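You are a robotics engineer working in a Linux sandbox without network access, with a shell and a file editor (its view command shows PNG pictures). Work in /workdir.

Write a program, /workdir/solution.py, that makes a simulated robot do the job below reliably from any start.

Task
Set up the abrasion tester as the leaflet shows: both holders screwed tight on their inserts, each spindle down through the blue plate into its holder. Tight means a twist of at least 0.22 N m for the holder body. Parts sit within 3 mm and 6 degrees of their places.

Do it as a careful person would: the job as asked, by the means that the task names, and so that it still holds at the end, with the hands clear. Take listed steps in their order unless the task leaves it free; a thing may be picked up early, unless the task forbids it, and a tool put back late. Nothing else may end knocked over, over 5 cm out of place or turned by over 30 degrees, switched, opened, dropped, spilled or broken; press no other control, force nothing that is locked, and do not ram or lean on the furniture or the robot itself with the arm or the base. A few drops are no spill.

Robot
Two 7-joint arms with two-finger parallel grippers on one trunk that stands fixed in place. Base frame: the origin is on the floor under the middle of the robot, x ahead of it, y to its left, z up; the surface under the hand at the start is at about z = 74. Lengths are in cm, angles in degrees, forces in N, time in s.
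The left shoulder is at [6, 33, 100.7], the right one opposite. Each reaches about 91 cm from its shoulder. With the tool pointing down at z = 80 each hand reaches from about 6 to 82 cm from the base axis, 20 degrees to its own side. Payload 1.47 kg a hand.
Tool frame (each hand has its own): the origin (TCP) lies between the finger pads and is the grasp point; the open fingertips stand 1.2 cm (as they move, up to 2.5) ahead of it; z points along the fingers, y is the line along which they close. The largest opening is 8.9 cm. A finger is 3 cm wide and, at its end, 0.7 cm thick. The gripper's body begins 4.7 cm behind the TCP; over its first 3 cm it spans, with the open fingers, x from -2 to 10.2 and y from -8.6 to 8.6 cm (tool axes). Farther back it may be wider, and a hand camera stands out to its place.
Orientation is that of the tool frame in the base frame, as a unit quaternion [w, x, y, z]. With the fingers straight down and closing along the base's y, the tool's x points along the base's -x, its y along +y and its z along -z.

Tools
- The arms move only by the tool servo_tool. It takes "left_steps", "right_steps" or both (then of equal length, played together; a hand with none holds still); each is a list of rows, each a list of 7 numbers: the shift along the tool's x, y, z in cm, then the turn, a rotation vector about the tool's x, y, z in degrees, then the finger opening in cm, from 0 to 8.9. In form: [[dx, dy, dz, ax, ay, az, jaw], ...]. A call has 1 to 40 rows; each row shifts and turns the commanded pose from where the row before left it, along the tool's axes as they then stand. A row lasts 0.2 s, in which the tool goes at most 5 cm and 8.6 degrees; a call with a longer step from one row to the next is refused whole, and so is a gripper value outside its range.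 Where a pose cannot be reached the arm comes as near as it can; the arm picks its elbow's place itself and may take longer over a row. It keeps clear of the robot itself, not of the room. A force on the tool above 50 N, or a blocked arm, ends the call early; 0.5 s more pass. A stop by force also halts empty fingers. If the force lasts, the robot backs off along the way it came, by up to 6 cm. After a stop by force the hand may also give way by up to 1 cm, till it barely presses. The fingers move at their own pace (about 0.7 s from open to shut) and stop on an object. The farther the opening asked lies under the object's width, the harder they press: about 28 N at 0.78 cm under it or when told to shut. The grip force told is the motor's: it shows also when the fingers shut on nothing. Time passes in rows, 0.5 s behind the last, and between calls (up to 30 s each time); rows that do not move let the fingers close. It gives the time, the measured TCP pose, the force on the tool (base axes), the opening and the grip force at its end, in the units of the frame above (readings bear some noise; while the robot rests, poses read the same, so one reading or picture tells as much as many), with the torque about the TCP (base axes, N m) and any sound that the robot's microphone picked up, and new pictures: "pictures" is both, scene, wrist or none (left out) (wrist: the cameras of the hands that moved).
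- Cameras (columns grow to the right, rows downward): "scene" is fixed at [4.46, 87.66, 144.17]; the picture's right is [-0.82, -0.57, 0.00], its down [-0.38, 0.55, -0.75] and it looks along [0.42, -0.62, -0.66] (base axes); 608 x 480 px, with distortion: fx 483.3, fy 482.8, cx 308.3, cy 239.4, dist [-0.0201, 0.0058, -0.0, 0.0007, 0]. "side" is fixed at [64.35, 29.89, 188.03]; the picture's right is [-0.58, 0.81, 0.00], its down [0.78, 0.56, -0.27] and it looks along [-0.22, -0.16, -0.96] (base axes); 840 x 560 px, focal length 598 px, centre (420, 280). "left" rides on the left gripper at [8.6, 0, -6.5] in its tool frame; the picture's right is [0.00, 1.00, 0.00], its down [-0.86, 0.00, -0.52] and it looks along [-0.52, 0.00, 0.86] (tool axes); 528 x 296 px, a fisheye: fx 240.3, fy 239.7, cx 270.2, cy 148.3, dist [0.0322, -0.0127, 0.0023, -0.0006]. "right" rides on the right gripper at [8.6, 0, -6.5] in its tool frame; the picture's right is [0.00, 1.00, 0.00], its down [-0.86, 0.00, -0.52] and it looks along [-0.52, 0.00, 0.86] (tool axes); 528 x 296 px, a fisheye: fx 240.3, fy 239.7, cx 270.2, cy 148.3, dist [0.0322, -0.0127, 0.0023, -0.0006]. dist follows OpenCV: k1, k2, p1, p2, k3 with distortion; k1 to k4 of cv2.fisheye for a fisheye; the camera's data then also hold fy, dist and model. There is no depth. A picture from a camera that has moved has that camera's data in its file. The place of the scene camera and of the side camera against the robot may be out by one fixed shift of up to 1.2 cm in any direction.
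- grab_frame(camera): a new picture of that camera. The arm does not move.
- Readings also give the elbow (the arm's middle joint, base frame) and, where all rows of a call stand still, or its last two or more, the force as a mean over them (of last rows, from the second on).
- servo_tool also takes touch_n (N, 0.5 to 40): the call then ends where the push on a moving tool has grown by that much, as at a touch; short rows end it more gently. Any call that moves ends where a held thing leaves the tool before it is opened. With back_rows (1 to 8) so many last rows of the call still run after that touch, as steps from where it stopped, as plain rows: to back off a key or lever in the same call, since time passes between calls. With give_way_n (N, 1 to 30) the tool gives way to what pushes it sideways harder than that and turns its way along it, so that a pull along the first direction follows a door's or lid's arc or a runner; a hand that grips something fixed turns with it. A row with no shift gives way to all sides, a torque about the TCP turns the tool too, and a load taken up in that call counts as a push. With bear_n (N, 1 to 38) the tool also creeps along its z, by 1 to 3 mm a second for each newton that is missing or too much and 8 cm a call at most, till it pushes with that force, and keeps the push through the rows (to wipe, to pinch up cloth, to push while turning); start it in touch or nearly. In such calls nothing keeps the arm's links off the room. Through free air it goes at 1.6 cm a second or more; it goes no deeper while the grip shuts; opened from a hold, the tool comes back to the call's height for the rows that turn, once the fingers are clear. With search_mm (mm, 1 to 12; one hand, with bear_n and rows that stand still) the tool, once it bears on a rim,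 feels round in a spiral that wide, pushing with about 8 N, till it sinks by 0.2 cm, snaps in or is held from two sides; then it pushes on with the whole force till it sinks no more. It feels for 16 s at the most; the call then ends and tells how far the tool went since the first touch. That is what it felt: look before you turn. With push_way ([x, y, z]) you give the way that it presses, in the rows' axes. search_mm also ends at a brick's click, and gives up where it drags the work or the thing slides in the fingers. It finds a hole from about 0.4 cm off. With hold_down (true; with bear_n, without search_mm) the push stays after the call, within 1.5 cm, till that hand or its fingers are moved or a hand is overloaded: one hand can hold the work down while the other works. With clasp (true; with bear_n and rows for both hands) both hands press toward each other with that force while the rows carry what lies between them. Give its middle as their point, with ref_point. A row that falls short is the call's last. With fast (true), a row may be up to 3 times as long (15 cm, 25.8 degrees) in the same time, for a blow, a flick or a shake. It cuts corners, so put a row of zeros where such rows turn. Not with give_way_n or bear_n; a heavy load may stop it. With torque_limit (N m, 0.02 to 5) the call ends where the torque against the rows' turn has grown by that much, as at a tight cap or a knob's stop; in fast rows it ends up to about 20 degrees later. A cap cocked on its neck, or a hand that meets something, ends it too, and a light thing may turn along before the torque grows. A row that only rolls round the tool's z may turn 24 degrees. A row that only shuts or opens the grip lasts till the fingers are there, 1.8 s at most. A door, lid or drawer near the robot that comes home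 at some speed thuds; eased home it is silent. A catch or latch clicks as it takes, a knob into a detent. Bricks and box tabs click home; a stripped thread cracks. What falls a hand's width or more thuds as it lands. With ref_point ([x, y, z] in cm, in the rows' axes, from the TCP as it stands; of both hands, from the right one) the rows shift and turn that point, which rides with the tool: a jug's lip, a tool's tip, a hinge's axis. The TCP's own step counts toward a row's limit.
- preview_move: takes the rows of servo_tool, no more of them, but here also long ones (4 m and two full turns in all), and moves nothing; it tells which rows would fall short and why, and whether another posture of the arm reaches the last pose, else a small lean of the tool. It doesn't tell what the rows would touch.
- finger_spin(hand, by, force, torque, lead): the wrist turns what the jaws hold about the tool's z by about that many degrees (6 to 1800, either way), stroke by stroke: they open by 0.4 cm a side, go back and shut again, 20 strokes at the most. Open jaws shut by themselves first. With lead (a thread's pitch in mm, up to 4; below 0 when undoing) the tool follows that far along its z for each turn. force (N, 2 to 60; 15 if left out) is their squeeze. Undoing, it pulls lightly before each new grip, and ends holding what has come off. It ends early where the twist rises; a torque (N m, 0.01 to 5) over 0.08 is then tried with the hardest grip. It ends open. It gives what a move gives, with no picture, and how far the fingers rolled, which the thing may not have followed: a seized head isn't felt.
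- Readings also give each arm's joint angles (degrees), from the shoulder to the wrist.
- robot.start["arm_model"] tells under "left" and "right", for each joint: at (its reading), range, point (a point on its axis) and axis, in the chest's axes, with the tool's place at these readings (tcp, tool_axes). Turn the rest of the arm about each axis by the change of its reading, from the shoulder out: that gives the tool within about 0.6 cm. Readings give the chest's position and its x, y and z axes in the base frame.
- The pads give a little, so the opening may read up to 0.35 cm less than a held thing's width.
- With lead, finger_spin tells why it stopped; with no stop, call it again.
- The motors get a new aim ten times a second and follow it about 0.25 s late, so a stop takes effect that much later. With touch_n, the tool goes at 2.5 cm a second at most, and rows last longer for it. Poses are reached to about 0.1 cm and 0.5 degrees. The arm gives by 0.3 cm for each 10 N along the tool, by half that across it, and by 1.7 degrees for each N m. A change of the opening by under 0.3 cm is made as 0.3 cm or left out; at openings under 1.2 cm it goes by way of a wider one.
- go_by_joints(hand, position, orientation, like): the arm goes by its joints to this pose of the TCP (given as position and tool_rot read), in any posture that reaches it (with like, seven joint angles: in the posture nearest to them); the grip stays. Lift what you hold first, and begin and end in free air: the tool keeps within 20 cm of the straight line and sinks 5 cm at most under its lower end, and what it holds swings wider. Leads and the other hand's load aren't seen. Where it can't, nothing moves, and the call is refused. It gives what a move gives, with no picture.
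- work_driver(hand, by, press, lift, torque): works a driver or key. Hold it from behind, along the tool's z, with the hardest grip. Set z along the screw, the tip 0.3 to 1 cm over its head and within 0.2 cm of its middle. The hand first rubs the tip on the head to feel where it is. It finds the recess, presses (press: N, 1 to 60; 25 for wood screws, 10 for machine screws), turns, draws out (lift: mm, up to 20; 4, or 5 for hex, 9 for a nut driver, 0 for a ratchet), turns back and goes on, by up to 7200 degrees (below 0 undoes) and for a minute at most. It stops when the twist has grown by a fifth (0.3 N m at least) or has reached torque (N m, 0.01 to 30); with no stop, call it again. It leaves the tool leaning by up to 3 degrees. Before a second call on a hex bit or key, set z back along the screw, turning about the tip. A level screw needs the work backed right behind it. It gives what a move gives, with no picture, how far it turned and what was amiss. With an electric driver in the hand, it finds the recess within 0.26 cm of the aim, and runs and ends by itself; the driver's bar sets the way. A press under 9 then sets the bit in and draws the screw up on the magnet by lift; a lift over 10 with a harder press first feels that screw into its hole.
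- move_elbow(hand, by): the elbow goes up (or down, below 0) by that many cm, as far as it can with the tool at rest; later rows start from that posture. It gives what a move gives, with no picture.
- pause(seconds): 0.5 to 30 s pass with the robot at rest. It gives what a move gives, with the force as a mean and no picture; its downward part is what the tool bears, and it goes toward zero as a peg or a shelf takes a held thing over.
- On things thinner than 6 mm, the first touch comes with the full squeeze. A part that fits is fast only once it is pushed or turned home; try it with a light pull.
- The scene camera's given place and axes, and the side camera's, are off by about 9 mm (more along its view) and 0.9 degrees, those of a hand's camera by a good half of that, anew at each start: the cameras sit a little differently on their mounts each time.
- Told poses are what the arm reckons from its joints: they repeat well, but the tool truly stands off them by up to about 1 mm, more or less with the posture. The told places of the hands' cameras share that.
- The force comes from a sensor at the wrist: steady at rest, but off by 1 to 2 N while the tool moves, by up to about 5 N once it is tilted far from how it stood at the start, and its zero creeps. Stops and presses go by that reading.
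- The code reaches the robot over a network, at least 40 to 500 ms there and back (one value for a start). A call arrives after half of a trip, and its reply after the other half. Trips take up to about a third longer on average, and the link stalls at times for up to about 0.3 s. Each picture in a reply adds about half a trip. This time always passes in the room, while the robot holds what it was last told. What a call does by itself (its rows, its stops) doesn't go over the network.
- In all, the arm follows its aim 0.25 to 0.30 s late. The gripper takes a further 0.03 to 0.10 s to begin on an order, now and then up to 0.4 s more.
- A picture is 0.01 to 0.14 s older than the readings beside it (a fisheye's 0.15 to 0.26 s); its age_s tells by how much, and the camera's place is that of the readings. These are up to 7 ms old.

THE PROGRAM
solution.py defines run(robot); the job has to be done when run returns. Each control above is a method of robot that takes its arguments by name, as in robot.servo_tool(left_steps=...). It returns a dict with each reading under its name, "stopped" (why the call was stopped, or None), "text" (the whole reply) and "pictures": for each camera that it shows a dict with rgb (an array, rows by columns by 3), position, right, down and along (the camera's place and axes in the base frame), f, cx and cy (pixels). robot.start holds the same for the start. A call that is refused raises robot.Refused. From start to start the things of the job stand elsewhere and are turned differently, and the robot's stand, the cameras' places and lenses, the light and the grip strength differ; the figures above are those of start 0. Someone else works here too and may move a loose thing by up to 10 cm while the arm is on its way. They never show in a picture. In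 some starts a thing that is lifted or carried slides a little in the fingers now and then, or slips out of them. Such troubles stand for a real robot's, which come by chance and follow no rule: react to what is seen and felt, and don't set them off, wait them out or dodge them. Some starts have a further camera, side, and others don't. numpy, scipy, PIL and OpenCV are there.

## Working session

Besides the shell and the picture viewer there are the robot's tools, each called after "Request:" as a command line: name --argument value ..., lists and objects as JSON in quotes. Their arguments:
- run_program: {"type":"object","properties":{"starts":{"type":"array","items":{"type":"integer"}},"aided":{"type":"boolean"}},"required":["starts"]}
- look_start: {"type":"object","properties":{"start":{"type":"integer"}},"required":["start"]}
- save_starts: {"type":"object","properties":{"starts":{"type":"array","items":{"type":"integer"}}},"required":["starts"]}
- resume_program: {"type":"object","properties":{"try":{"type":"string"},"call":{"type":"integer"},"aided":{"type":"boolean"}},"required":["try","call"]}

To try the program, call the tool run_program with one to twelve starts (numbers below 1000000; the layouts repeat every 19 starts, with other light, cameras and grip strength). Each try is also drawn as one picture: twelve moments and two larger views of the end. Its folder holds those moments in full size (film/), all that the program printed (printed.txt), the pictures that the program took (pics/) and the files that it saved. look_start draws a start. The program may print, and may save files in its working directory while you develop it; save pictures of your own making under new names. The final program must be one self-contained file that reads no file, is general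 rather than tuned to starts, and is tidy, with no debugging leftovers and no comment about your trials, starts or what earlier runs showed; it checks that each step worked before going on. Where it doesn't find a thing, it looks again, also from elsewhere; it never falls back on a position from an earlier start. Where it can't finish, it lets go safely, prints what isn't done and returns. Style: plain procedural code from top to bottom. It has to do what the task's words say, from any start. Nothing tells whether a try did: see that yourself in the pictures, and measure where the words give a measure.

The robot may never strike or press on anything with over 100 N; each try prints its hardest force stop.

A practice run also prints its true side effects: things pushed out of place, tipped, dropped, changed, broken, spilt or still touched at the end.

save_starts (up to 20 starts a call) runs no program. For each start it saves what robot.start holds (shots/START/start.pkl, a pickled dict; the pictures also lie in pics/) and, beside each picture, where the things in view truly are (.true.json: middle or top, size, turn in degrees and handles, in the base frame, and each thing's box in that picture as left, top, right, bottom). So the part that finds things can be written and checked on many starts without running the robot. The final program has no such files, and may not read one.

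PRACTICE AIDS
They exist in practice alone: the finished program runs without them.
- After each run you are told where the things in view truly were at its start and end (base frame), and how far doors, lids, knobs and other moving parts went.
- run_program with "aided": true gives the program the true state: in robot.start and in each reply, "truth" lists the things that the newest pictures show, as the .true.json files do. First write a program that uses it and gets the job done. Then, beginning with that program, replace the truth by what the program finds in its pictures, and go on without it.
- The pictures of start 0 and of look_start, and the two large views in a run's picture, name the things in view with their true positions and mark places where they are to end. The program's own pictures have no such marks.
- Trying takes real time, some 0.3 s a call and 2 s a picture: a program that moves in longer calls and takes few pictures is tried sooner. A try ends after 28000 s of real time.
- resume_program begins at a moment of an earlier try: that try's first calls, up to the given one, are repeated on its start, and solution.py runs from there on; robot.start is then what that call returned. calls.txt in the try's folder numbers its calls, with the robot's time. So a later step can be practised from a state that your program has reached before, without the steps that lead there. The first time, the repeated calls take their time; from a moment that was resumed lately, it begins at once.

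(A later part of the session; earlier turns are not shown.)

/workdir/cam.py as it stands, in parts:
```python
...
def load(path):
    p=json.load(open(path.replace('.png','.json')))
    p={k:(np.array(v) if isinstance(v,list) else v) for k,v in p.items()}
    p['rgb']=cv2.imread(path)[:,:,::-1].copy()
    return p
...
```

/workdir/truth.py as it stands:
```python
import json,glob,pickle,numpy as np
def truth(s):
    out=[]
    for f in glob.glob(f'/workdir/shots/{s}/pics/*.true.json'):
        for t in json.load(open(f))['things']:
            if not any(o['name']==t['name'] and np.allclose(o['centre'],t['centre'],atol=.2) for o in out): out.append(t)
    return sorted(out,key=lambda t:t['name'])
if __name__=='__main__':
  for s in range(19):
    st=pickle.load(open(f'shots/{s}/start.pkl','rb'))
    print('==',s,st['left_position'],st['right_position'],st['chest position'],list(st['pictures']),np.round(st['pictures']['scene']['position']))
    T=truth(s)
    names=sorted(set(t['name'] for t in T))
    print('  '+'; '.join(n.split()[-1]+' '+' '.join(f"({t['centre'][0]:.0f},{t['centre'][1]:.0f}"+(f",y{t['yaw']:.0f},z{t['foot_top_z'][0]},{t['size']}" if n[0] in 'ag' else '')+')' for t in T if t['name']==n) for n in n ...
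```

View /workdir/v/a.png

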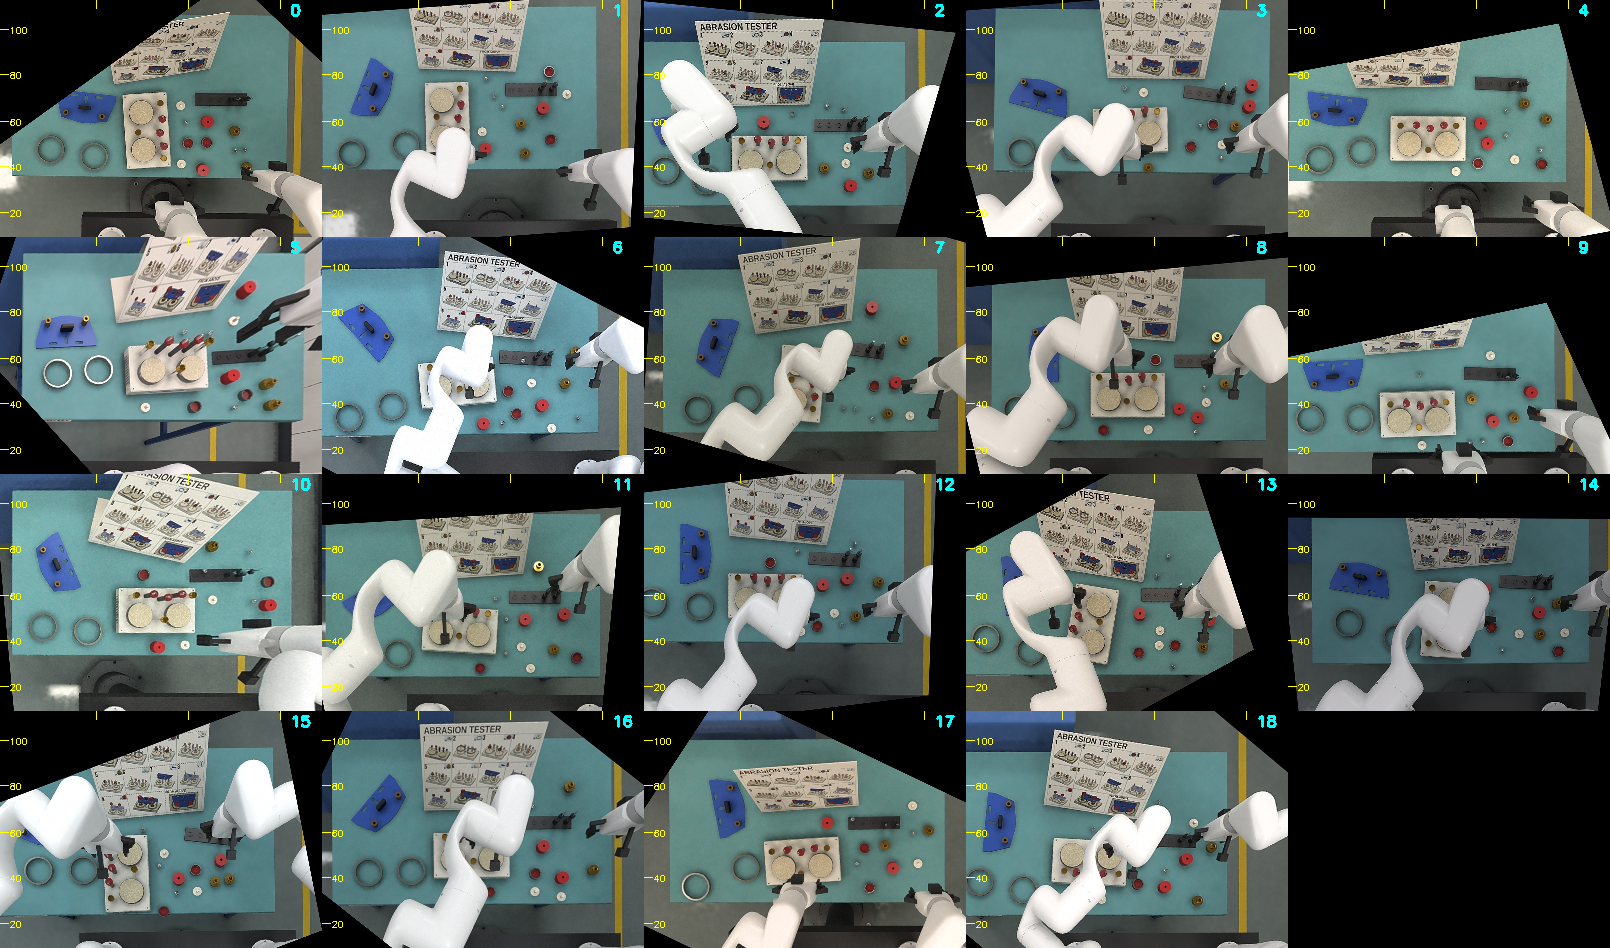

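```bash
cd /workdir; df -h . | tail -1; cat > motion.py <<'EOF'
import itertools

import cv2
import numpy as np
from scipy.ndimage import gaussian_filter1d
from scipy.optimize import least_squares
from scipy.spatial.transform import Rotation

HANDS = ("left", "right")

# Per kind of part (cm): the width that is gripped, the height of the fingertips over the
# part's foot, how much wider the fingers open, and the part's radius and height.
PARTS = {
    "ring": dict(width=0.8, tips=0.8, spare=1.7, radius=6.0, height=1.4),
    "cup": dict(width=4.8, tips=0.3, spare=1.6, radius=2.4, height=1.4),
    "insert": dict(width=1.2, tips=0.9, spare=1.6, radius=1.9, height=1.9),
    "body": dict(width=2.1, tips=1.95, spare=1.6, radius=2.2, height=3.3),
    "ball": dict(width=1.9, tips=0.6, spare=1.4, radius=0.95, height=1.9),
    "plate": dict(width=1.6, tips=1.0, spare=1.8, radius=14.4, height=3.2),
    "spindle": dict(width=0.8, tips=6.7, spare=1.7, radius=1.0, height=9.6),
    "weight": dict(width=5.0, tips=0.7, spare=1.6, radius=2.5, height=2.7),
}

# The tester's base in its own frame: origin on the bench under its middle, x along its
# length, y toward the three pins.
DISCS = [(7.8, -2.0), (-7.8, -2.0)]
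BALL_CUPS = [(11.2, 5.66), (-11.2, 5.66), (0.0, -4.0)]
PINS = [(5.5, 6.0), (-5.5, 6.0), (0.0, 4.7)]
CRANKS = [(x + 0.7, y) for x, y in PINS]

# The leaflet's steps: the part, its places, the height of its foot there, and the height
# at which it can first meet something on the way down.
STEPS = [
    ("ring", DISCS, 3.4, 5.5),
    ("cup", DISCS, 4.8, 4.8),
    ("insert", DISCS, 5.1, 6.2),
    ("body", DISCS, 5.9, 7.0),
    ("ball", BALL_CUPS, 7.65, 8.4),
    ("plate", [(0.0, 0.9)], 9.6, 10.8),
    ("spindle", DISCS, 7.7, 12.2),
    ("weight", DISCS, 13.85, 17.3),
]

RING_WALL = 5.6
GRIP_GIVE = 1.0

state = {}


class Trouble(Exception):
    """A step went wrong in a way that may be tried again."""


# ---------------------------------------------------------------- arms

def command(name, **arguments):
    state["reply"] = getattr(state["robot"], name)(**arguments)
    return state["reply"]


def reading(hand, name):
    return np.array(state["reply"][f"{hand}_{name}"], float)


def tool_pose(hand):
    w, x, y, z = reading(hand, "tool_rot")
    return reading(hand, "position"), Rotation.from_quat([x, y, z, w])


def wrap(angle):
    return (angle + 180) % 360 - 180


def about_z(angle):
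    return Rotation.from_euler("z", angle, degrees=True)


def attitude(yaw, lean=0.0):
    """Fingers down, the camera on the side given by yaw, the fingers leaning toward that side."""
    return Rotation.from_euler("ZYX", [yaw, -lean, 180], degrees=True)


def yaw_and_lean(hand):
    x, y, z = tool_pose(hand)[1].as_matrix().T
    return np.degrees(np.arctan2(y[0], -y[1])), np.degrees(np.arctan2(x[2], -z[2]))


def shoulder(hand):
    return np.array(state["robot"].start["arm_model"][hand]["point"][0]) + state["robot"].start["chest position"]


def bearing(hand, position):
    """Direction from the shoulder; the wrist is in the middle of its range at this yaw."""
    away = position - shoulder(hand)
    return np.degrees(np.arctan2(away[1], away[0]))


def stretch(hand, position, rotation):
    """Distance from the shoulder to the wrist joint; the straight arm measures 64.9."""
    axis = rotation.apply([0, 0, 1])
    back = shoulder(hand) - (position - 24.7 * axis)
    return np.hypot(back @ axis, np.linalg.norm(np.cross(back, axis)) - 7.6)


def fingertip(gap):
    """How far the fingertips stand ahead of the TCP at this opening."""
    return np.sqrt(5.5 ** 2 - (gap / 2 - 0.9) ** 2) - 3.0


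def play(hand, rows, **options):
    """Sends rows (without their finger opening) in as many calls as it takes."""
    rows = [[*map(float, row), state["jaw"][hand]] for row in rows]
    for first in range(0, len(rows), 40):
        reply = command("servo_tool", **{hand + "_steps": rows[first:first + 40]}, **options)
        if reply["stopped"]:
            break
    return reply["stopped"]


def still(count):
    return [[0] * 6] * count


def set_jaw(hand, opening):
    state["jaw"][hand] = float(np.clip(opening, 0, 8.9))
    play(hand, still(4))


def path_to(hand, position, yaw, lean, pace):
    """Poses from here to there; the wrist turns the way that stays inside its range."""
    here, (yaw_now, lean_now) = reading(hand, "position"), yaw_and_lean(hand)
    wrist = reading(hand, "joint angles")[6] * (1 if hand == "left" else -1) + bearing(hand, here)
    yaw_now = wrist + wrap(yaw_now - wrist)
    yaw = bearing(hand, position) + wrap(yaw - bearing(hand, position))
    count = int(max(np.linalg.norm(position - here) / pace, np.hypot(yaw - yaw_now, lean - lean_now) / 7.5)) + 1
    return [(here + t * (position - here), attitude(yaw_now + t * (yaw - yaw_now), lean_now + t * (lean - lean_now)))
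            for t in np.arange(1, count + 1) / count]


def move(hand, position, yaw=None, lean=None, pace=4.0, touch=None):
    """Moves in a straight line; with touch, tells whether the hand met something."""
    position = np.array(position, float)
    if yaw is None:
        yaw, lean = yaw_and_lean(hand)
    poses = [tool_pose(hand)] + path_to(hand, position, yaw, lean, pace)
    rows = [[*r0.inv().apply(p1 - p0), *(r0.inv() * r1).as_rotvec(degrees=True)]
            for (p0, r0), (p1, r1) in zip(poses, poses[1:])]
    stopped = play(hand, rows + still(1), **({"touch_n": touch} if touch else {}))
    if stopped and touch:
        return True
    if stopped or np.linalg.norm(reading(hand, "position") - position) > 1.5:
        raise Trouble(f"the {hand} arm did not get to {position.round()}")
    return False


def settle(hand, position, yaw, lean, pace=4.0):
    """Moves, then takes out what the arm's own error has left."""
    for _ in range(4):
        move(hand, position, yaw, lean, pace)
        here, rotation = tool_pose(hand)
        if np.linalg.norm(here - position) < 0.06 and (rotation.inv() * attitude(yaw, lean)).magnitude() < 0.006:
            break


def nudge(hand, shift, tilt=(0, 0, 0), spin=0.0, count=1, **options):
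    """Shifts and tilts the commanded pose (base axes) and rolls the tool, keeping any push."""
    into_tool = tool_pose(hand)[1].inv()
    row = np.r_[into_tool.apply(shift), into_tool.apply(tilt)[:2], spin] / count
    return play(hand, [row] * count + still(3), **options)


# ---------------------------------------------------------------- keeping clear

def placed_at(thing, points):
    """Points of a thing's own frame in the robot's frame."""
    return about_z(thing["yaw"]).apply(np.array(points, float)) + thing["at"]


def block(thing, x, y, half_x, half_y, radius, height):
    """An upright obstacle with a rounded rectangle as its plan."""
    return [*placed_at(thing, [x, y, height]), thing["yaw"], half_x, half_y, radius]


def blocks_of(thing):
    kind = thing["kind"]
    if kind == "base":
        return ([block(thing, 0, 0, 15.8, 9.3, 0, 3.4)] + [block(thing, x, y, 0, 0, 5.2, 4.8) for x, y in DISCS]
                + [block(thing, x, y, 0, 0, 1.3, 8.4) for x, y in BALL_CUPS]
                + [block(thing, x, y, 0, 0, 1.5, 9.1) for x, y in CRANKS]
                + [block(thing, x, y, 0, 0, 0.6, 10.8) for x, y in PINS])
    if kind == "stand":
        return [block(thing, 0, 0, 11.2, 2.8, 0, 0.6)] + [block(thing, x, 0, 0, 0, 1.3, 3.6) for x in (4.0, 8.6)]
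    if kind == "leaflet":
        return [block(thing, 8 + k, 0, 9 - k, 22, 0, 3.6 * (k + 1)) for k in range(8)]
    if kind == "plate":
        return ([block(thing, 0, 0, 12.8, 6.6, 0, 0.5), block(thing, 0, 0, 2.6, 0.8, 0, 3.2)]
                + [block(thing, x, -2.9, 0, 0, 1.2, 2.6) for x in (-7.8, 7.8)])
    if kind == "spindle":
        return [block(thing, 0, 0, 0, 0, 1.0, 6.2), block(thing, 0, 0, 0, 0, 0.45, 9.6)]
    return [block(thing, 0, 0, 0, 0, PARTS[kind]["radius"], PARTS[kind]["height"])]


def obstacles(without=None):
    found = [b for thing in state["things"] if thing is not without for b in blocks_of(thing)]
    return np.array(found + [[*shoulder(hand)[:2], 135, 0, 0, 0, 9] for hand in HANDS])


def grid(xs, ys, zs):
    return np.array(list(itertools.product(xs, ys, zs)), float)


def finger_points(gap, side):
    sections = [(0, 1.5, 0.7), (0.9, 1.5, 0.7), (1.7, 1.5, 1.4), (3, 1.5, 1.4), (4, 2, 3.3), (5.5, 2, 3.6), (7, 2, 4.2)]
    return np.vstack([grid(np.linspace(-wide, wide, 5), side * (gap / 2 + np.linspace(0, thick, 3)), [fingertip(gap) - back])
                      for back, wide, thick in sections])


def gripper_points(gap):
    """Points on the fingers, the housing and the camera, in the tool frame."""
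    around = np.radians(np.arange(0, 360, 15))
    housing = [np.c_[5.2 * np.cos(around), 6.2 * np.sin(around), np.full(24, z)] for z in (-7.5, -10, -14, -20)]
    camera = grid(np.linspace(3, 10.4, 6), np.linspace(-2.2, 2.2, 4), (-4.7, -8, -11))
    return np.vstack([finger_points(gap, 1), finger_points(gap, -1), *housing, camera])


def clearances(points, blocks):
    """Least distance of the points from each block."""
    offset = points[:, None, :] - blocks[:, :3]
    cos, sin = np.cos(np.radians(blocks[:, 3])), np.sin(np.radians(blocks[:, 3]))
    along = np.maximum(abs(offset[..., 0] * cos + offset[..., 1] * sin) - blocks[:, 4], 0)
    across = np.maximum(abs(offset[..., 1] * cos - offset[..., 0] * sin) - blocks[:, 5], 0)
    return np.maximum(np.hypot(along, across) - blocks[:, 6], offset[..., 2]).min(0)


def travel(hand, position, yaw, lean, load=None, pace=4.0):
    """Goes up, across and down, high enough for the hand and its load (points in the tool frame)."""
    points = gripper_points(state["jaw"][hand])
    points = points if load is None else np.vstack([points, load])
    blocks = obstacles(without=state["held"][hand])
    blocks = blocks[blocks[:, 2] < 130]
    here = reading(hand, "position")
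    path = path_to(hand, np.r_[position[:2], here[2]], yaw, lean, 2.0)
    for height in np.arange(max(here[2], position[2]), 115, 1.0):
        if all(clearances(r.apply(points) + [*p[:2], height], blocks).min() > 1.8 for p, r in path):
            break
    if height > here[2] + 0.3:
        move(hand, [*here[:2], height], pace=2.0)
    move(hand, [*position[:2], height], yaw, lean, pace)
    settle(hand, position, yaw, lean, pace=2.0)


def park(hand):
    """Takes the hand to its own side of the bench, out of the other arm's way."""
    spot = shoulder(hand) + [24, 30 if hand == "left" else -30, 2]
    if np.linalg.norm(reading(hand, "position") - spot) > 3:
        travel(hand, spot, bearing(hand, spot), 0)


def take_turn(hand):
    park(HANDS[1 - HANDS.index(hand)])


# ---------------------------------------------------------------- choosing grips

def foot_in_tool(kind, lean, side):
    """Where the middle of the part's foot lies in the tool frame when it is gripped."""
    part = PARTS[kind]
    from_corner = 1.5 if lean == 0 or kind in ("plate", "spindle") else 1.0
    over_foot = part["tips"] + from_corner * np.sin(np.radians(lean))
    on_edge = np.array([from_corner - 1.5, side * RING_WALL, fingertip(part["width"])])
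    return on_edge + attitude(0, lean).inv().apply([0, 0, -over_foot])


def pose_cost(hand, foot, yaw, lean, in_tool, points, blocks):
    """How awkward it is to hold a part with its foot at this place; infinite if it cannot be done."""
    rotation = attitude(yaw, lean)
    position = foot - rotation.apply(in_tool)
    reach = [stretch(hand, position + [0, 0, up], rotation) for up in (0, 14)]
    turn = abs(wrap(yaw - bearing(hand, position)))
    if max(reach) > 63.5 or min(reach) < 17 or turn > 150:
        return np.inf
    points = rotation.apply(points) + position
    gaps = clearances(points, blocks[blocks[:, 2] > points[:, 2].min()])
    if gaps.min() < 0.2:
        return np.inf
    return (3 * np.sum(np.maximum(1.5 - gaps, 0) ** 2) + 0.4 * max(max(reach) - 59, 0)
            + 0.2 * max(28 - min(reach), 0) + (turn / 150) ** 4 + turn / 600)


def best_grip(thing, goal):
    """The hand, lean and yaws with which the thing is best taken from where it is to the goal."""
    kind = thing["kind"]
    part = PARTS[kind]
    blocks = obstacles(without=thing)
    at_goal = blocks[np.hypot(*(blocks[:, :2] - goal["at"][:2]).T) > 1]
    at_start = blocks[np.hypot(*(blocks[:, :2] - thing["at"][:2]).T) > 1]
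    points = np.vstack([gripper_points(part["width"] + extra) for extra in (0, part["spare"])])
    best = dict(cost=np.inf)
    for hand, lean, side in itertools.product(HANDS, (0, 12, 20, 28, 36), (1, -1) if kind == "ring" else (0,)):
        handicap = (lean / 10) ** 1.5 + 3 * state["misses"].count((id(thing), hand, lean))
        if handicap > best["cost"]:
            continue
        in_tool = foot_in_tool(kind, lean, side)
        yaws = thing["yaw"] + np.array([0, 180]) if kind == "plate" else np.arange(0, 360, 10)
        later = yaws + goal["yaw"] - thing["yaw"] if kind == "plate" else yaws
        taking = np.array([pose_cost(hand, thing["at"], yaw, lean, in_tool, points, at_start) for yaw in yaws])
        if np.isinf(taking.min()):
            continue
        leaving = np.array([pose_cost(hand, goal["at"], yaw, lean, in_tool, points, at_goal) for yaw in later])
        first, second = [np.argmin(taking + leaving)] * 2 if kind == "plate" else (taking.argmin(), leaving.argmin())
        cost = handicap + taking[first] + leaving[second]
        if cost < best["cost"]:
            best = dict(cost=cost, hand=hand, lean=lean, in_tool=in_tool, take_yaw=yaws[first], leave_yaw=later[second])
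    return best
EOF
cat > work.py <<'EOF'


# ---------------------------------------------------------------- picking and placing

def load_points(kind, grip):
    """The rim of a held part's foot, in the tool frame."""
    around = np.radians(np.arange(0, 360, 10))
    rim = PARTS[kind]["radius"] * np.c_[np.cos(around), np.sin(around), 0 * around]
    return grip["in_tool"] + attitude(0, grip["lean"]).inv().apply(np.vstack([rim, rim / 2]))


def holds(hand, kind):
    return abs(reading(hand, "finger_gap") - PARTS[kind]["width"]) < 0.35 and reading(hand, "grasp_force") > 5


def hover(hand, thing, foot, yaw, lean, in_tool):
    """Brings the open hand to where its camera sees that place well."""
    rotation = attitude(yaw, lean)
    part = PARTS[thing["kind"]]
    back = 6 + part["height"] - part["tips"] + (5 if thing["kind"] in ("ring", "plate") else 0)
    travel(hand, foot - rotation.apply(in_tool + [0, 0, back]), yaw, lean)


def pick(thing, grip):
    hand, lean, kind = grip["hand"], grip["lean"], thing["kind"]
    part = PARTS[kind]
    take_turn(hand)
    state["jaw"][hand] = 8.0
    planned, turned = thing["at"].copy(), thing["yaw"]
    hover(hand, thing, planned, grip["take_yaw"], lean, grip["in_tool"])
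    look_closely(hand, thing)
    if np.linalg.norm(thing["at"] - planned) > 0.8:
        raise Trouble(f"the {kind} is not where it was")
    yaw = grip["take_yaw"] + (wrap(thing["yaw"] - turned) if kind == "plate" else 0)
    position = thing["at"] - attitude(yaw, lean).apply(grip["in_tool"])
    state["jaw"][hand] = part["width"] + part["spare"]
    settle(hand, position + [0, 0, part["height"] - part["tips"] + 1], yaw, lean, pace=2.0)
    if move(hand, position, yaw, lean, pace=0.5, touch=5):
        move(hand, position + [0, 0, 8], yaw, lean, pace=2.0)
        raise Trouble(f"the fingers met something on the way to the {kind}")
    settle(hand, position, yaw, lean)
    set_jaw(hand, part["width"] - GRIP_GIVE)
    if not holds(hand, kind):
        set_jaw(hand, part["width"] + part["spare"])
        move(hand, position + [0, 0, 8], yaw, lean, pace=2.0)
        raise Trouble(f"the grip on the {kind} missed")
    state["held"][hand] = thing
    look_in_hand(hand, thing, grip)
    move(hand, position + [0, 0, 4.5 if kind == "spindle" else 2], yaw, lean, pace=0.7)


def lower_until_touch(hand, position, yaw, lean, slack):
    """Lowers a held part toward its place, hopping around it while the part lands too high."""
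    hops = [(0, 0)] + [(r * np.cos(a), r * np.sin(a)) for r, count in ((0.13, 6), (0.26, 12))
                       for a in np.arange(count) * 2 * np.pi / count]
    for hop in hops:
        spot = position + [*hop, 0]
        if hop != (0, 0):
            height = reading(hand, "position")[2] + 0.4
            move(hand, [*reading(hand, "position")[:2], height], yaw, lean)
            move(hand, [*spot[:2], height], yaw, lean)
        move(hand, spot - [0, 0, 0.6], yaw, lean, pace=0.2, touch=3.5)
        note("touch", (reading(hand, "position") - position).round(2), reading(hand, "wrist_force"))
        if reading(hand, "position")[2] < position[2] + slack:
            return True
    return False


def place(thing, grip, goal):
    hand, lean, yaw, kind = grip["hand"], grip["lean"], grip["leave_yaw"], thing["kind"]
    rotation = attitude(yaw, lean)
    above = [0, 0, goal["entry"] - goal["at"][2] + 1.0]
    travel(hand, goal["at"] - rotation.apply(grip["in_tool"]) + above, yaw, lean, load_points(kind, grip), pace=3.0)
    if not holds(hand, kind):
        state["held"][hand] = None
        raise Trouble(f"the {kind} slipped out")
    position = goal["at"] - rotation.apply(look_in_hand(hand, thing, grip))
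    settle(hand, position + above, yaw, lean)
    if not lower_until_touch(hand, position, yaw, lean, 1.2 if kind == "ring" else 0.5):
        raise Trouble(f"the {kind} does not go into its place")
    set_jaw(hand, PARTS[kind]["width"] + 1.2)
    state["held"][hand] = None
    thing.update(at=goal["at"].copy(), yaw=goal["yaw"])
    move(hand, reading(hand, "position") + [0, 0, 4.5], yaw, lean, pace=1.0)
    state["jaw"][hand] = 8.0
    hover(hand, thing, thing["at"], yaw, lean, grip["in_tool"])
    look_closely(hand, thing)


# ---------------------------------------------------------------- screwing

def push(hand, centre, force, zero):
    """Presses the holder down with this force and none sideways; returns the shift that it took."""
    total = np.zeros(3)
    for _ in range(20):
        felt = reading(hand, "mean force") - zero
        position, rotation = tool_pose(hand)
        note("push", position, felt.round(1), total.round(2))
        if abs(felt[2] - force) < 1.2 and np.hypot(*felt[:2]) < 1 + 0.02 * force:
            break
        softness = -total[2] / felt[2] if felt[2] > 6 else 0.035
        down = np.clip(0.8 * min(softness, 0.07) * (force - felt[2]), -0.45, 0.45)
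        shift = np.r_[0.4 * (centre - position)[:2] + 0.025 * felt[:2], -down]
        if felt[2] > 6:
            shift[:2] -= total[:2] / total[2] * down
        tilt = np.degrees(np.cross(rotation.apply([0, 0, 1]), [0, 0, -1]))
        total += shift
        if nudge(hand, shift, 0.5 * tilt):
            raise Trouble("the push on the holder was stopped")
    return total


def grip_neck(hand, neck, turn):
    """Takes the body by its neck, fingertips on its shoulder; returns the force read without load."""
    yaw = bearing(hand, neck) + turn
    move(hand, neck + [0, 0, 0.5], yaw, 0)
    settle(hand, neck, yaw, 0)
    play(hand, still(3))
    zero = reading(hand, "mean force")
    set_jaw(hand, PARTS["body"]["width"] - GRIP_GIVE)
    if not holds(hand, "body"):
        raise Trouble("the holder body is not between the fingers")
    return zero


def release_neck(hand):
    set_jaw(hand, 3.6)
    nudge(hand, [0, 0, 0.5])


def screw_tight(body, centre):
    """Runs the body down and tightens it; the push keeps the cup from turning along."""
    hand = min(HANDS, key=lambda h: abs(np.linalg.norm((centre - shoulder(h))[:2]) - 48))
    take_turn(hand)
    neck = centre + [0, 0, PARTS["body"]["tips"] + fingertip(2.1)]
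    state["jaw"][hand] = 4.5
    travel(hand, neck + [0, 0, 4], bearing(hand, neck) + 135, 0)
    for stroke in range(5):
        shift = push(hand, neck, 13, grip_neck(hand, neck, 135))
        if nudge(hand, [0, 0, -0.075], spin=270, count=18):
            raise Trouble("the holder body jams")
        nudge(hand, -shift)
        note("stroke", stroke, reading(hand, "position"), reading(hand, "wrist_force"))
        release_neck(hand)
        neck[2] = max(neck[2] - 0.075, centre[2] - 0.35 + PARTS["body"]["tips"] + fingertip(2.1))
        watch(hand, "stroke")
    for attempt in range(4):
        zero = grip_neck(hand, neck, 50)
        twist_zero = reading(hand, "torque")[2]
        push(hand, neck, 45, zero)
        nudge(hand, [0, 0, 0], spin=60, count=20)
        note("turned", reading(hand, "position"), reading(hand, "mean force") - zero, reading(hand, "torque"))
        watch(hand, "turned")
        shift = push(hand, neck, 45, zero)
        nudge(hand, [0, 0, 0], spin=-0.6)
        left = reading(hand, "torque")[2] - twist_zero
        stopped = nudge(hand, [0, 0, 0], spin=30, count=20, torque_limit=float(0.27 - left))
        note("verify", left, stopped, reading(hand, "wrist_force"))
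        watch(hand, "verified")
        if not stopped:
            push(hand, neck, 2, zero)
        release_neck(hand)
        if stopped and "torque" in stopped:
            break
    else:
        note("NOT TIGHT")
    for turn in (-45, 45):
        grip_neck(hand, neck, turn)
        release_neck(hand)
    body["at"] = centre - [0, 0, 0.35]
    state["jaw"][hand] = 8.0
    move(hand, neck + [0, 0, 7.5], pace=2.0)
    look_closely(hand, body)


# ---------------------------------------------------------------- the job

def next_move(kind, goals):
    """Pairs loose parts with open places so that all of them can be served."""
    loose = [t for t in state["things"] if t["kind"] == kind and not t.get("set")]
    grips = {(i, j): best_grip(thing, goal) for i, thing in enumerate(loose) for j, goal in enumerate(goals)}
    count = min(len(loose), len(goals))
    pairings = [list(zip(parts, places)) for parts in itertools.combinations(range(len(loose)), count)
                for places in itertools.permutations(range(len(goals)), count)]
    pairing = min(pairings, key=lambda pairs: sum(min(grips[pair]["cost"], 50) for pair in pairs))
    i, j = min(pairing, key=lambda pair: grips[pair]["cost"])
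    return loose[i], goals[j], grips[i, j]


def do_step(kind, places, foot, entry):
    base = state["base"]
    goals = [dict(at=placed_at(base, [x, y, foot]), yaw=base["yaw"], entry=base["at"][2] + entry) for x, y in places]
    troubles = 0
    while goals:
        thing, goal, grip = next_move(kind, goals)
        note("plan", kind, thing["at"].round(1), goal["at"].round(1), {k: np.round(v, 1) if k != "hand" else v for k, v in grip.items()})
        try:
            pick(thing, grip)
            place(thing, grip, goal)
            if kind == "body":
                screw_tight(thing, goal["at"])
        except Trouble as trouble:
            note("TROUBLE", trouble)
            troubles += 1
            if troubles > 4 or any(state["held"].values()):
                raise
            survey_parts()
            continue
        thing["set"] = True
        goals = [g for g in goals if g is not goal]


def run(robot):
    state.update(robot=robot, reply=robot.start, things=[], misses=[], held=dict.fromkeys(HANDS),
                 jaw=dict.fromkeys(HANDS, 8.9), correction={hand: np.zeros(6) for hand in HANDS})
    survey()
    for step in STEPS:
        do_step(*step)
    for hand in HANDS:
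        park(hand)
EOF
cat > aided.py <<'EOF'


import pickle, sys
LOG = {}
NAMES = {'clamp ring': 'ring', 'specimen cup': 'cup', 'pressing insert': 'insert', 'holder body': 'body', 'steel ball': 'ball',
         'guide plate': 'plate', 'spindle': 'spindle', 'loading weight': 'weight', 'abrasion tester base': 'base', 'spindle stand': 'stand', 'leaflet': 'leaflet'}
def note(*a):
    if 'out' not in LOG: LOG['out'] = open('out.txt', 'w', buffering=1)
    print('%.0f' % state['reply']['time'], *a, file=LOG['out'])
def snap(hand, tag, **more):
    r = command('grab_frame', camera=hand) if False else state['robot'].grab_frame(camera=hand)
    if 'f' not in LOG: LOG['f'] = open('views.pkl', 'wb')
    p = dict(r['pictures'][hand]); p['png'] = cv2.imencode('.png', p.pop('rgb'))[1]
    pos, rot = tool_pose(hand)
    pickle.dump(dict(tag=tag, hand=hand, pic=p, truth=r.get('truth'), pos=pos, quat=rot.as_quat(), gap=float(reading(hand, 'finger_gap')), time=state['reply']['time'], **more), LOG['f']); LOG['f'].flush()
    return r['truth']
def conv(t):
    k = NAMES[t['name']]; at = np.array([*t['centre'][:2], t['foot_top_z'][0]], float); yaw = t['yaw']
    if k == 'leaflet':
        yaw += 90; at[:2] -= 7.5 * np.array([np.cos(np.radians(yaw)), np.sin(np.radians(yaw))])
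    return dict(kind=k, at=at, yaw=float(yaw), tilt=t['tilt'])
def merge(T, into):
    for t in map(conv, T):
        if not any(o['kind'] == t['kind'] and np.linalg.norm((o['at'] - t['at'])[:2]) < 1 for o in into): into.append(t)
def survey_parts():
    found = [t for t in state['things'] if t.get('set') or t['kind'] in ('base', 'stand', 'leaflet')]
    for hand, spots in (('right', [(40, -28), (72, -28), (70, 2), (40, 2)]), ('left', [(40, 28), (72, 28), (70, 60), (40, 60)])):
        if state['things']: take_turn(hand)
        state['jaw'][hand] = 8.9
        for x, y in spots:
            position = np.array([x, y, 114]) - attitude(0, 31).apply([8.6, 0, -6.5])
            if reading(hand, 'position')[2] < 102: move(hand, [*reading(hand, 'position')[:2], 103])
            move(hand, position, 0, 31); play(hand, still(2))
            merge(snap(hand, 'survey'), found)
        if not state['things'] and hand == 'right':
            spot = shoulder(hand) + [24, -30, 2]; move(hand, spot, bearing(hand, spot), 0)
    state['things'] = found
    note('things', [(t['kind'], t['at'].tolist(), t['tilt']) for t in found])
def survey():
    spot = shoulder('left') + [24, 30, 2]; move('left', [*reading('left', 'position')[:2], 104]); move('left', spot, bearing('left', spot), 0)
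    survey_parts()
    base = state['base'] = [t for t in state['things'] if t['kind'] == 'base'][0]
    for hand in HANDS:
        take_turn(hand)
        middle = placed_at(base, [0, 0, 6])
        for turn, lean, distance in ((0, 31, 24), (0, 0, 24), (75, 10, 24), (140, 0, 30), (140, -12, 25), (-75, 10, 24), (-140, 0, 24)):
            rotation = attitude(bearing(hand, middle) + turn, lean)
            position = middle - rotation.apply(np.array([8.6, 0, -6.5]) + distance * np.array([-.52, 0, .86]))
            position[2] = max(position[2], base['at'][2] + 16)
            inward = about_z(bearing(hand, position)).apply([-1, 0, 0])
            while stretch(hand, position, rotation) > 61: position += inward
            travel(hand, position, bearing(hand, middle) + turn, lean); play(hand, still(1))
            merge([t for t in snap(hand, 'base') if t['name'] in ('leaflet', 'spindle stand')], state['things'])
    note('kinds', sorted(t['kind'] for t in state['things']))
def nearest(T, kind, at):
    c = [t for t in map(conv, T) if t['kind'] == kind]
    return min(c, key=lambda t: np.linalg.norm(t['at'] - at)) if c else None
def look_closely(hand, thing):
    t = nearest(snap(hand, 'close', kind=thing['kind'], at=thing['at'].copy(), yaw=thing['yaw']), thing['kind'], thing['at'])
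    if t is None or np.linalg.norm(t['at'] - thing['at']) > 11:
        note('close: not listed', thing['kind']); return
    note('close', thing['kind'], (t['at'] - thing['at']).round(2), t['tilt'])
    if abs(t['at'][2] - thing['at'][2]) < .25: t['at'][2] = thing['at'][2]
    thing.update(at=t['at'], yaw=t['yaw'])
def look_in_hand(hand, thing, grip):
    p, r = tool_pose(hand); at = p + r.apply(grip['in_tool'])
    T = snap(hand, 'held', kind=thing['kind'], in_tool=grip['in_tool'], lean=grip['lean'])
    c = [t for t in T if NAMES[t['name']] == thing['kind']]
    if not c:
        note('held: not listed'); return grip['in_tool']
    t = min(c, key=lambda t: np.linalg.norm(t['centre'] - at))
    foot = np.array(t['centre']) - [0, 0, PARTS[thing['kind']]['height'] / 2]
    note('held', thing['kind'], r.inv().apply(foot - at).round(2), 'tilt', t['tilt'], 'gap', reading(hand, 'finger_gap'), reading(hand, 'grasp_force'))
    return r.inv().apply(foot - p) if np.linalg.norm(foot - at) < 2 else grip['in_tool']
def watch(hand, tag):
    if tag == 'stroke': return
    T = state['robot'].grab_frame(camera=hand)['truth']; p = reading(hand, 'position')
    s = [(t['name'][-4:], t['centre'], t['yaw']) for t in T if np.hypot(*(np.array(t['centre']) - p)[:2]) < 3 and t['name'][-3:] in ('cup', 'ody')]
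    note('watch', tag, s, (s[0][2] - s[1][2] + 180) % 360 - 180 if len(s) == 2 else '')
EOF
cat motion.py work.py aided.py > solution.py
python - <<'EOF'
import time,pickle,numpy as np
import solution as S
from truth import truth
class R: pass
for s in range(19):
    r=R(); r.start=pickle.load(open(f'shots/{s}/start.pkl','rb'))
    S.state.update(robot=r,reply=r.start,things=[S.conv(t) for t in truth(s)],misses=[])
    base=S.state['base']=[t for t in S.state['things'] if t['kind']=='base'][0]
    S.state['things'].append(dict(kind='leaflet',at=base['at']+[25,0,0],yaw=0))
    t0=time.time(); out=[]
    for kind,places,foot,entry in S.STEPS:
        goals=[dict(at=S.placed_at(base,[x,y,foot]),yaw=base['yaw']) for x,y in places]
        while goals and any(t['kind']==kind and not t.get('set') for t in S.state['things']):
            th,g,grip=S.next_move(kind,goals)
            out.append(f"{kind[:2]}:{grip.get('hand','X')[0]}{grip.get('lean','')}/{grip['cost']:.0f}")
            th.update(set=True,at=g['at'],yaw=g['yaw']); goals=[x for x in goals if x is not g]
    print(s,' '.join(out),'%.0fs'%(time.time()-t0))
EOF
```

```text
/dev/vda        252G  2.1G   80G   3% /
0 ri:l0/0 ri:l0/0 cu:l0/0 cu:l0/0 in:l0/0 in:l0/1 bo:l0/1 ba:r0/0 ba:l0/0 ba:l0/1 pl:l0/2 sp:r12/2 sp:l28/6 we:l0/0 we:l0/1 5s
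1 ri:l0/0 ri:l0/0 cu:l12/1 cu:r20/15 in:l0/0 in:r20/5 bo:l0/0 ba:l0/1 ba:l12/1 ba:l20/4 pl:X/inf sp:r28/6 sp:l36/8 we:l0/0 we:l20/3 4s
2 ri:l0/0 ri:l0/0 cu:r0/1 cu:l12/4 in:l0/0 in:r0/0 bo:l0/0 ba:r0/1 ba:l0/2 ba:r12/3 pl:l0/2 sp:r0/1 sp:l12/1 we:l0/0 we:l0/0 6s
3 ri:l0/0 ri:l0/0 cu:l0/0 cu:r0/0 in:r0/0 in:l12/2 bo:l0/0 ba:r0/1 ba:r0/1 ba:l12/2 pl:l0/3 sp:r12/1 sp:r20/3 we:r0/1 we:r20/4 4s
4 ri:l0/0 ri:l0/0 cu:l0/0 cu:r0/1 in:l0/0 in:l0/0 bo:r0/1 ba:l0/0 ba:r12/2 ba:r12/2 pl:l0/2 sp:r12/3 sp:r28/6 we:l0/0 we:l0/0 4s
5 ri:l0/0 ri:l0/0 cu:l0/0 cu:r0/0 in:l0/0 in:r12/2 bo:r0/0 ba:l0/0 ba:r12/1 ba:l12/2 pl:l0/3 sp:r0/1 sp:r20/3 we:r0/0 we:r36/8 4s
6 ri:l0/0 ri:l0/0 cu:l0/0 cu:l0/0 in:r0/0 in:l0/0 bo:r0/0 ba:l0/0 ba:l0/1 ba:l0/1 pl:l12/3 sp:r0/1 sp:l0/1 we:l0/0 we:r0/1 5s
7 ri:l0/0 ri:l0/0 cu:r0/0 cu:l0/0 in:r0/1 in:r12/1 bo:l0/1 ba:l0/0 ba:l0/0 ba:l0/0 pl:l0/2 sp:r0/0 sp:r12/3 we:r0/0 we:r20/4 5s
8 ri:l0/0 ri:l0/0 cu:r0/0 cu:l0/1 in:l0/0 in:r0/0 bo:r0/0 ba:r0/0 ba:l0/0 ba:l0/1 pl:l0/2 sp:r0/0 sp:r12/1 we:l0/0 we:l0/0 4s
9 ri:l0/0 ri:l0/1 cu:l0/1 cu:l0/2 in:r0/0 in:l0/2 bo:r0/0 ba:r0/0 ba:l0/0 ba:r0/1 pl:l0/2 sp:r0/0 sp:l0/1 we:r0/0 we:l0/1 5s
10 ri:l0/0 ri:l0/0 cu:r0/0 cu:l0/1 in:l0/0 in:r0/0 bo:r0/0 ba:r0/1 ba:r12/2 ba:l12/3 pl:l12/4 sp:r12/1 sp:r20/4 we:l0/0 we:r0/1 5s
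11 ri:l0/0 ri:l0/0 cu:r0/0 cu:l0/0 in:l0/0 in:l0/0 bo:l0/0 ba:l0/0 ba:r0/0 ba:l0/0 pl:l0/2 sp:r0/0 sp:l12/2 we:l0/0 we:r0/0 4s
12 ri:l0/0 ri:l0/0 cu:l0/0 cu:l12/1 in:l0/0 in:l0/0 bo:r12/3 ba:l0/0 ba:l20/4 ba:r28/13 pl:l12/5 sp:r20/4 sp:l28/6 we:l0/0 we:l12/2 4s
13 ri:l0/0 ri:l0/0 cu:l0/0 cu:l0/1 in:l0/0 in:l0/1 bo:l0/0 ba:l0/1 ba:l12/1 ba:r20/3 pl:l0/2 sp:l12/1 sp:l12/2 we:l0/0 we:l12/1 5s
14 ri:l0/0 ri:l0/0 cu:l0/0 cu:r0/2 in:r0/0 in:l0/0 bo:r0/0 ba:l0/0 ba:l0/0 ba:r0/0 pl:l0/2 sp:r0/0 sp:r12/2 we:r0/0 we:l0/0 5s
15 ri:l0/0 ri:l0/0 cu:r0/0 cu:l0/0 in:l0/0 in:r0/0 bo:l0/0 ba:l0/0 ba:r12/1 ba:l0/3 pl:l0/2 sp:r0/1 sp:l12/1 we:l0/0 we:l0/0 6s
16 ri:l0/0 ri:l0/0 cu:l0/0 cu:l0/0 in:l0/0 in:l0/0 bo:r0/0 ba:l0/0 ba:l12/1 ba:r12/1 pl:l0/3 sp:r0/0 sp:r20/3 we:l0/0 we:r0/0 5s
17 ri:l0/0 ri:l0/0 cu:l0/0 cu:r0/0 in:r0/0 in:r12/1 bo:r0/0 ba:r0/0 ba:l0/0 ba:r0/0 pl:l0/2 sp:r0/0 sp:r12/2 we:r0/0 we:l0/0 4s
18 ri:l0/0 ri:l0/0 cu:l0/0 cu:l0/0 in:r12/1 in:l0/2 bo:l0/0 ba:l0/0 ba:l0/0 ba:r12/3 pl:l0/3 sp:l12/1 sp:l12/2 we:l0/0 we:l0/0 4s
```

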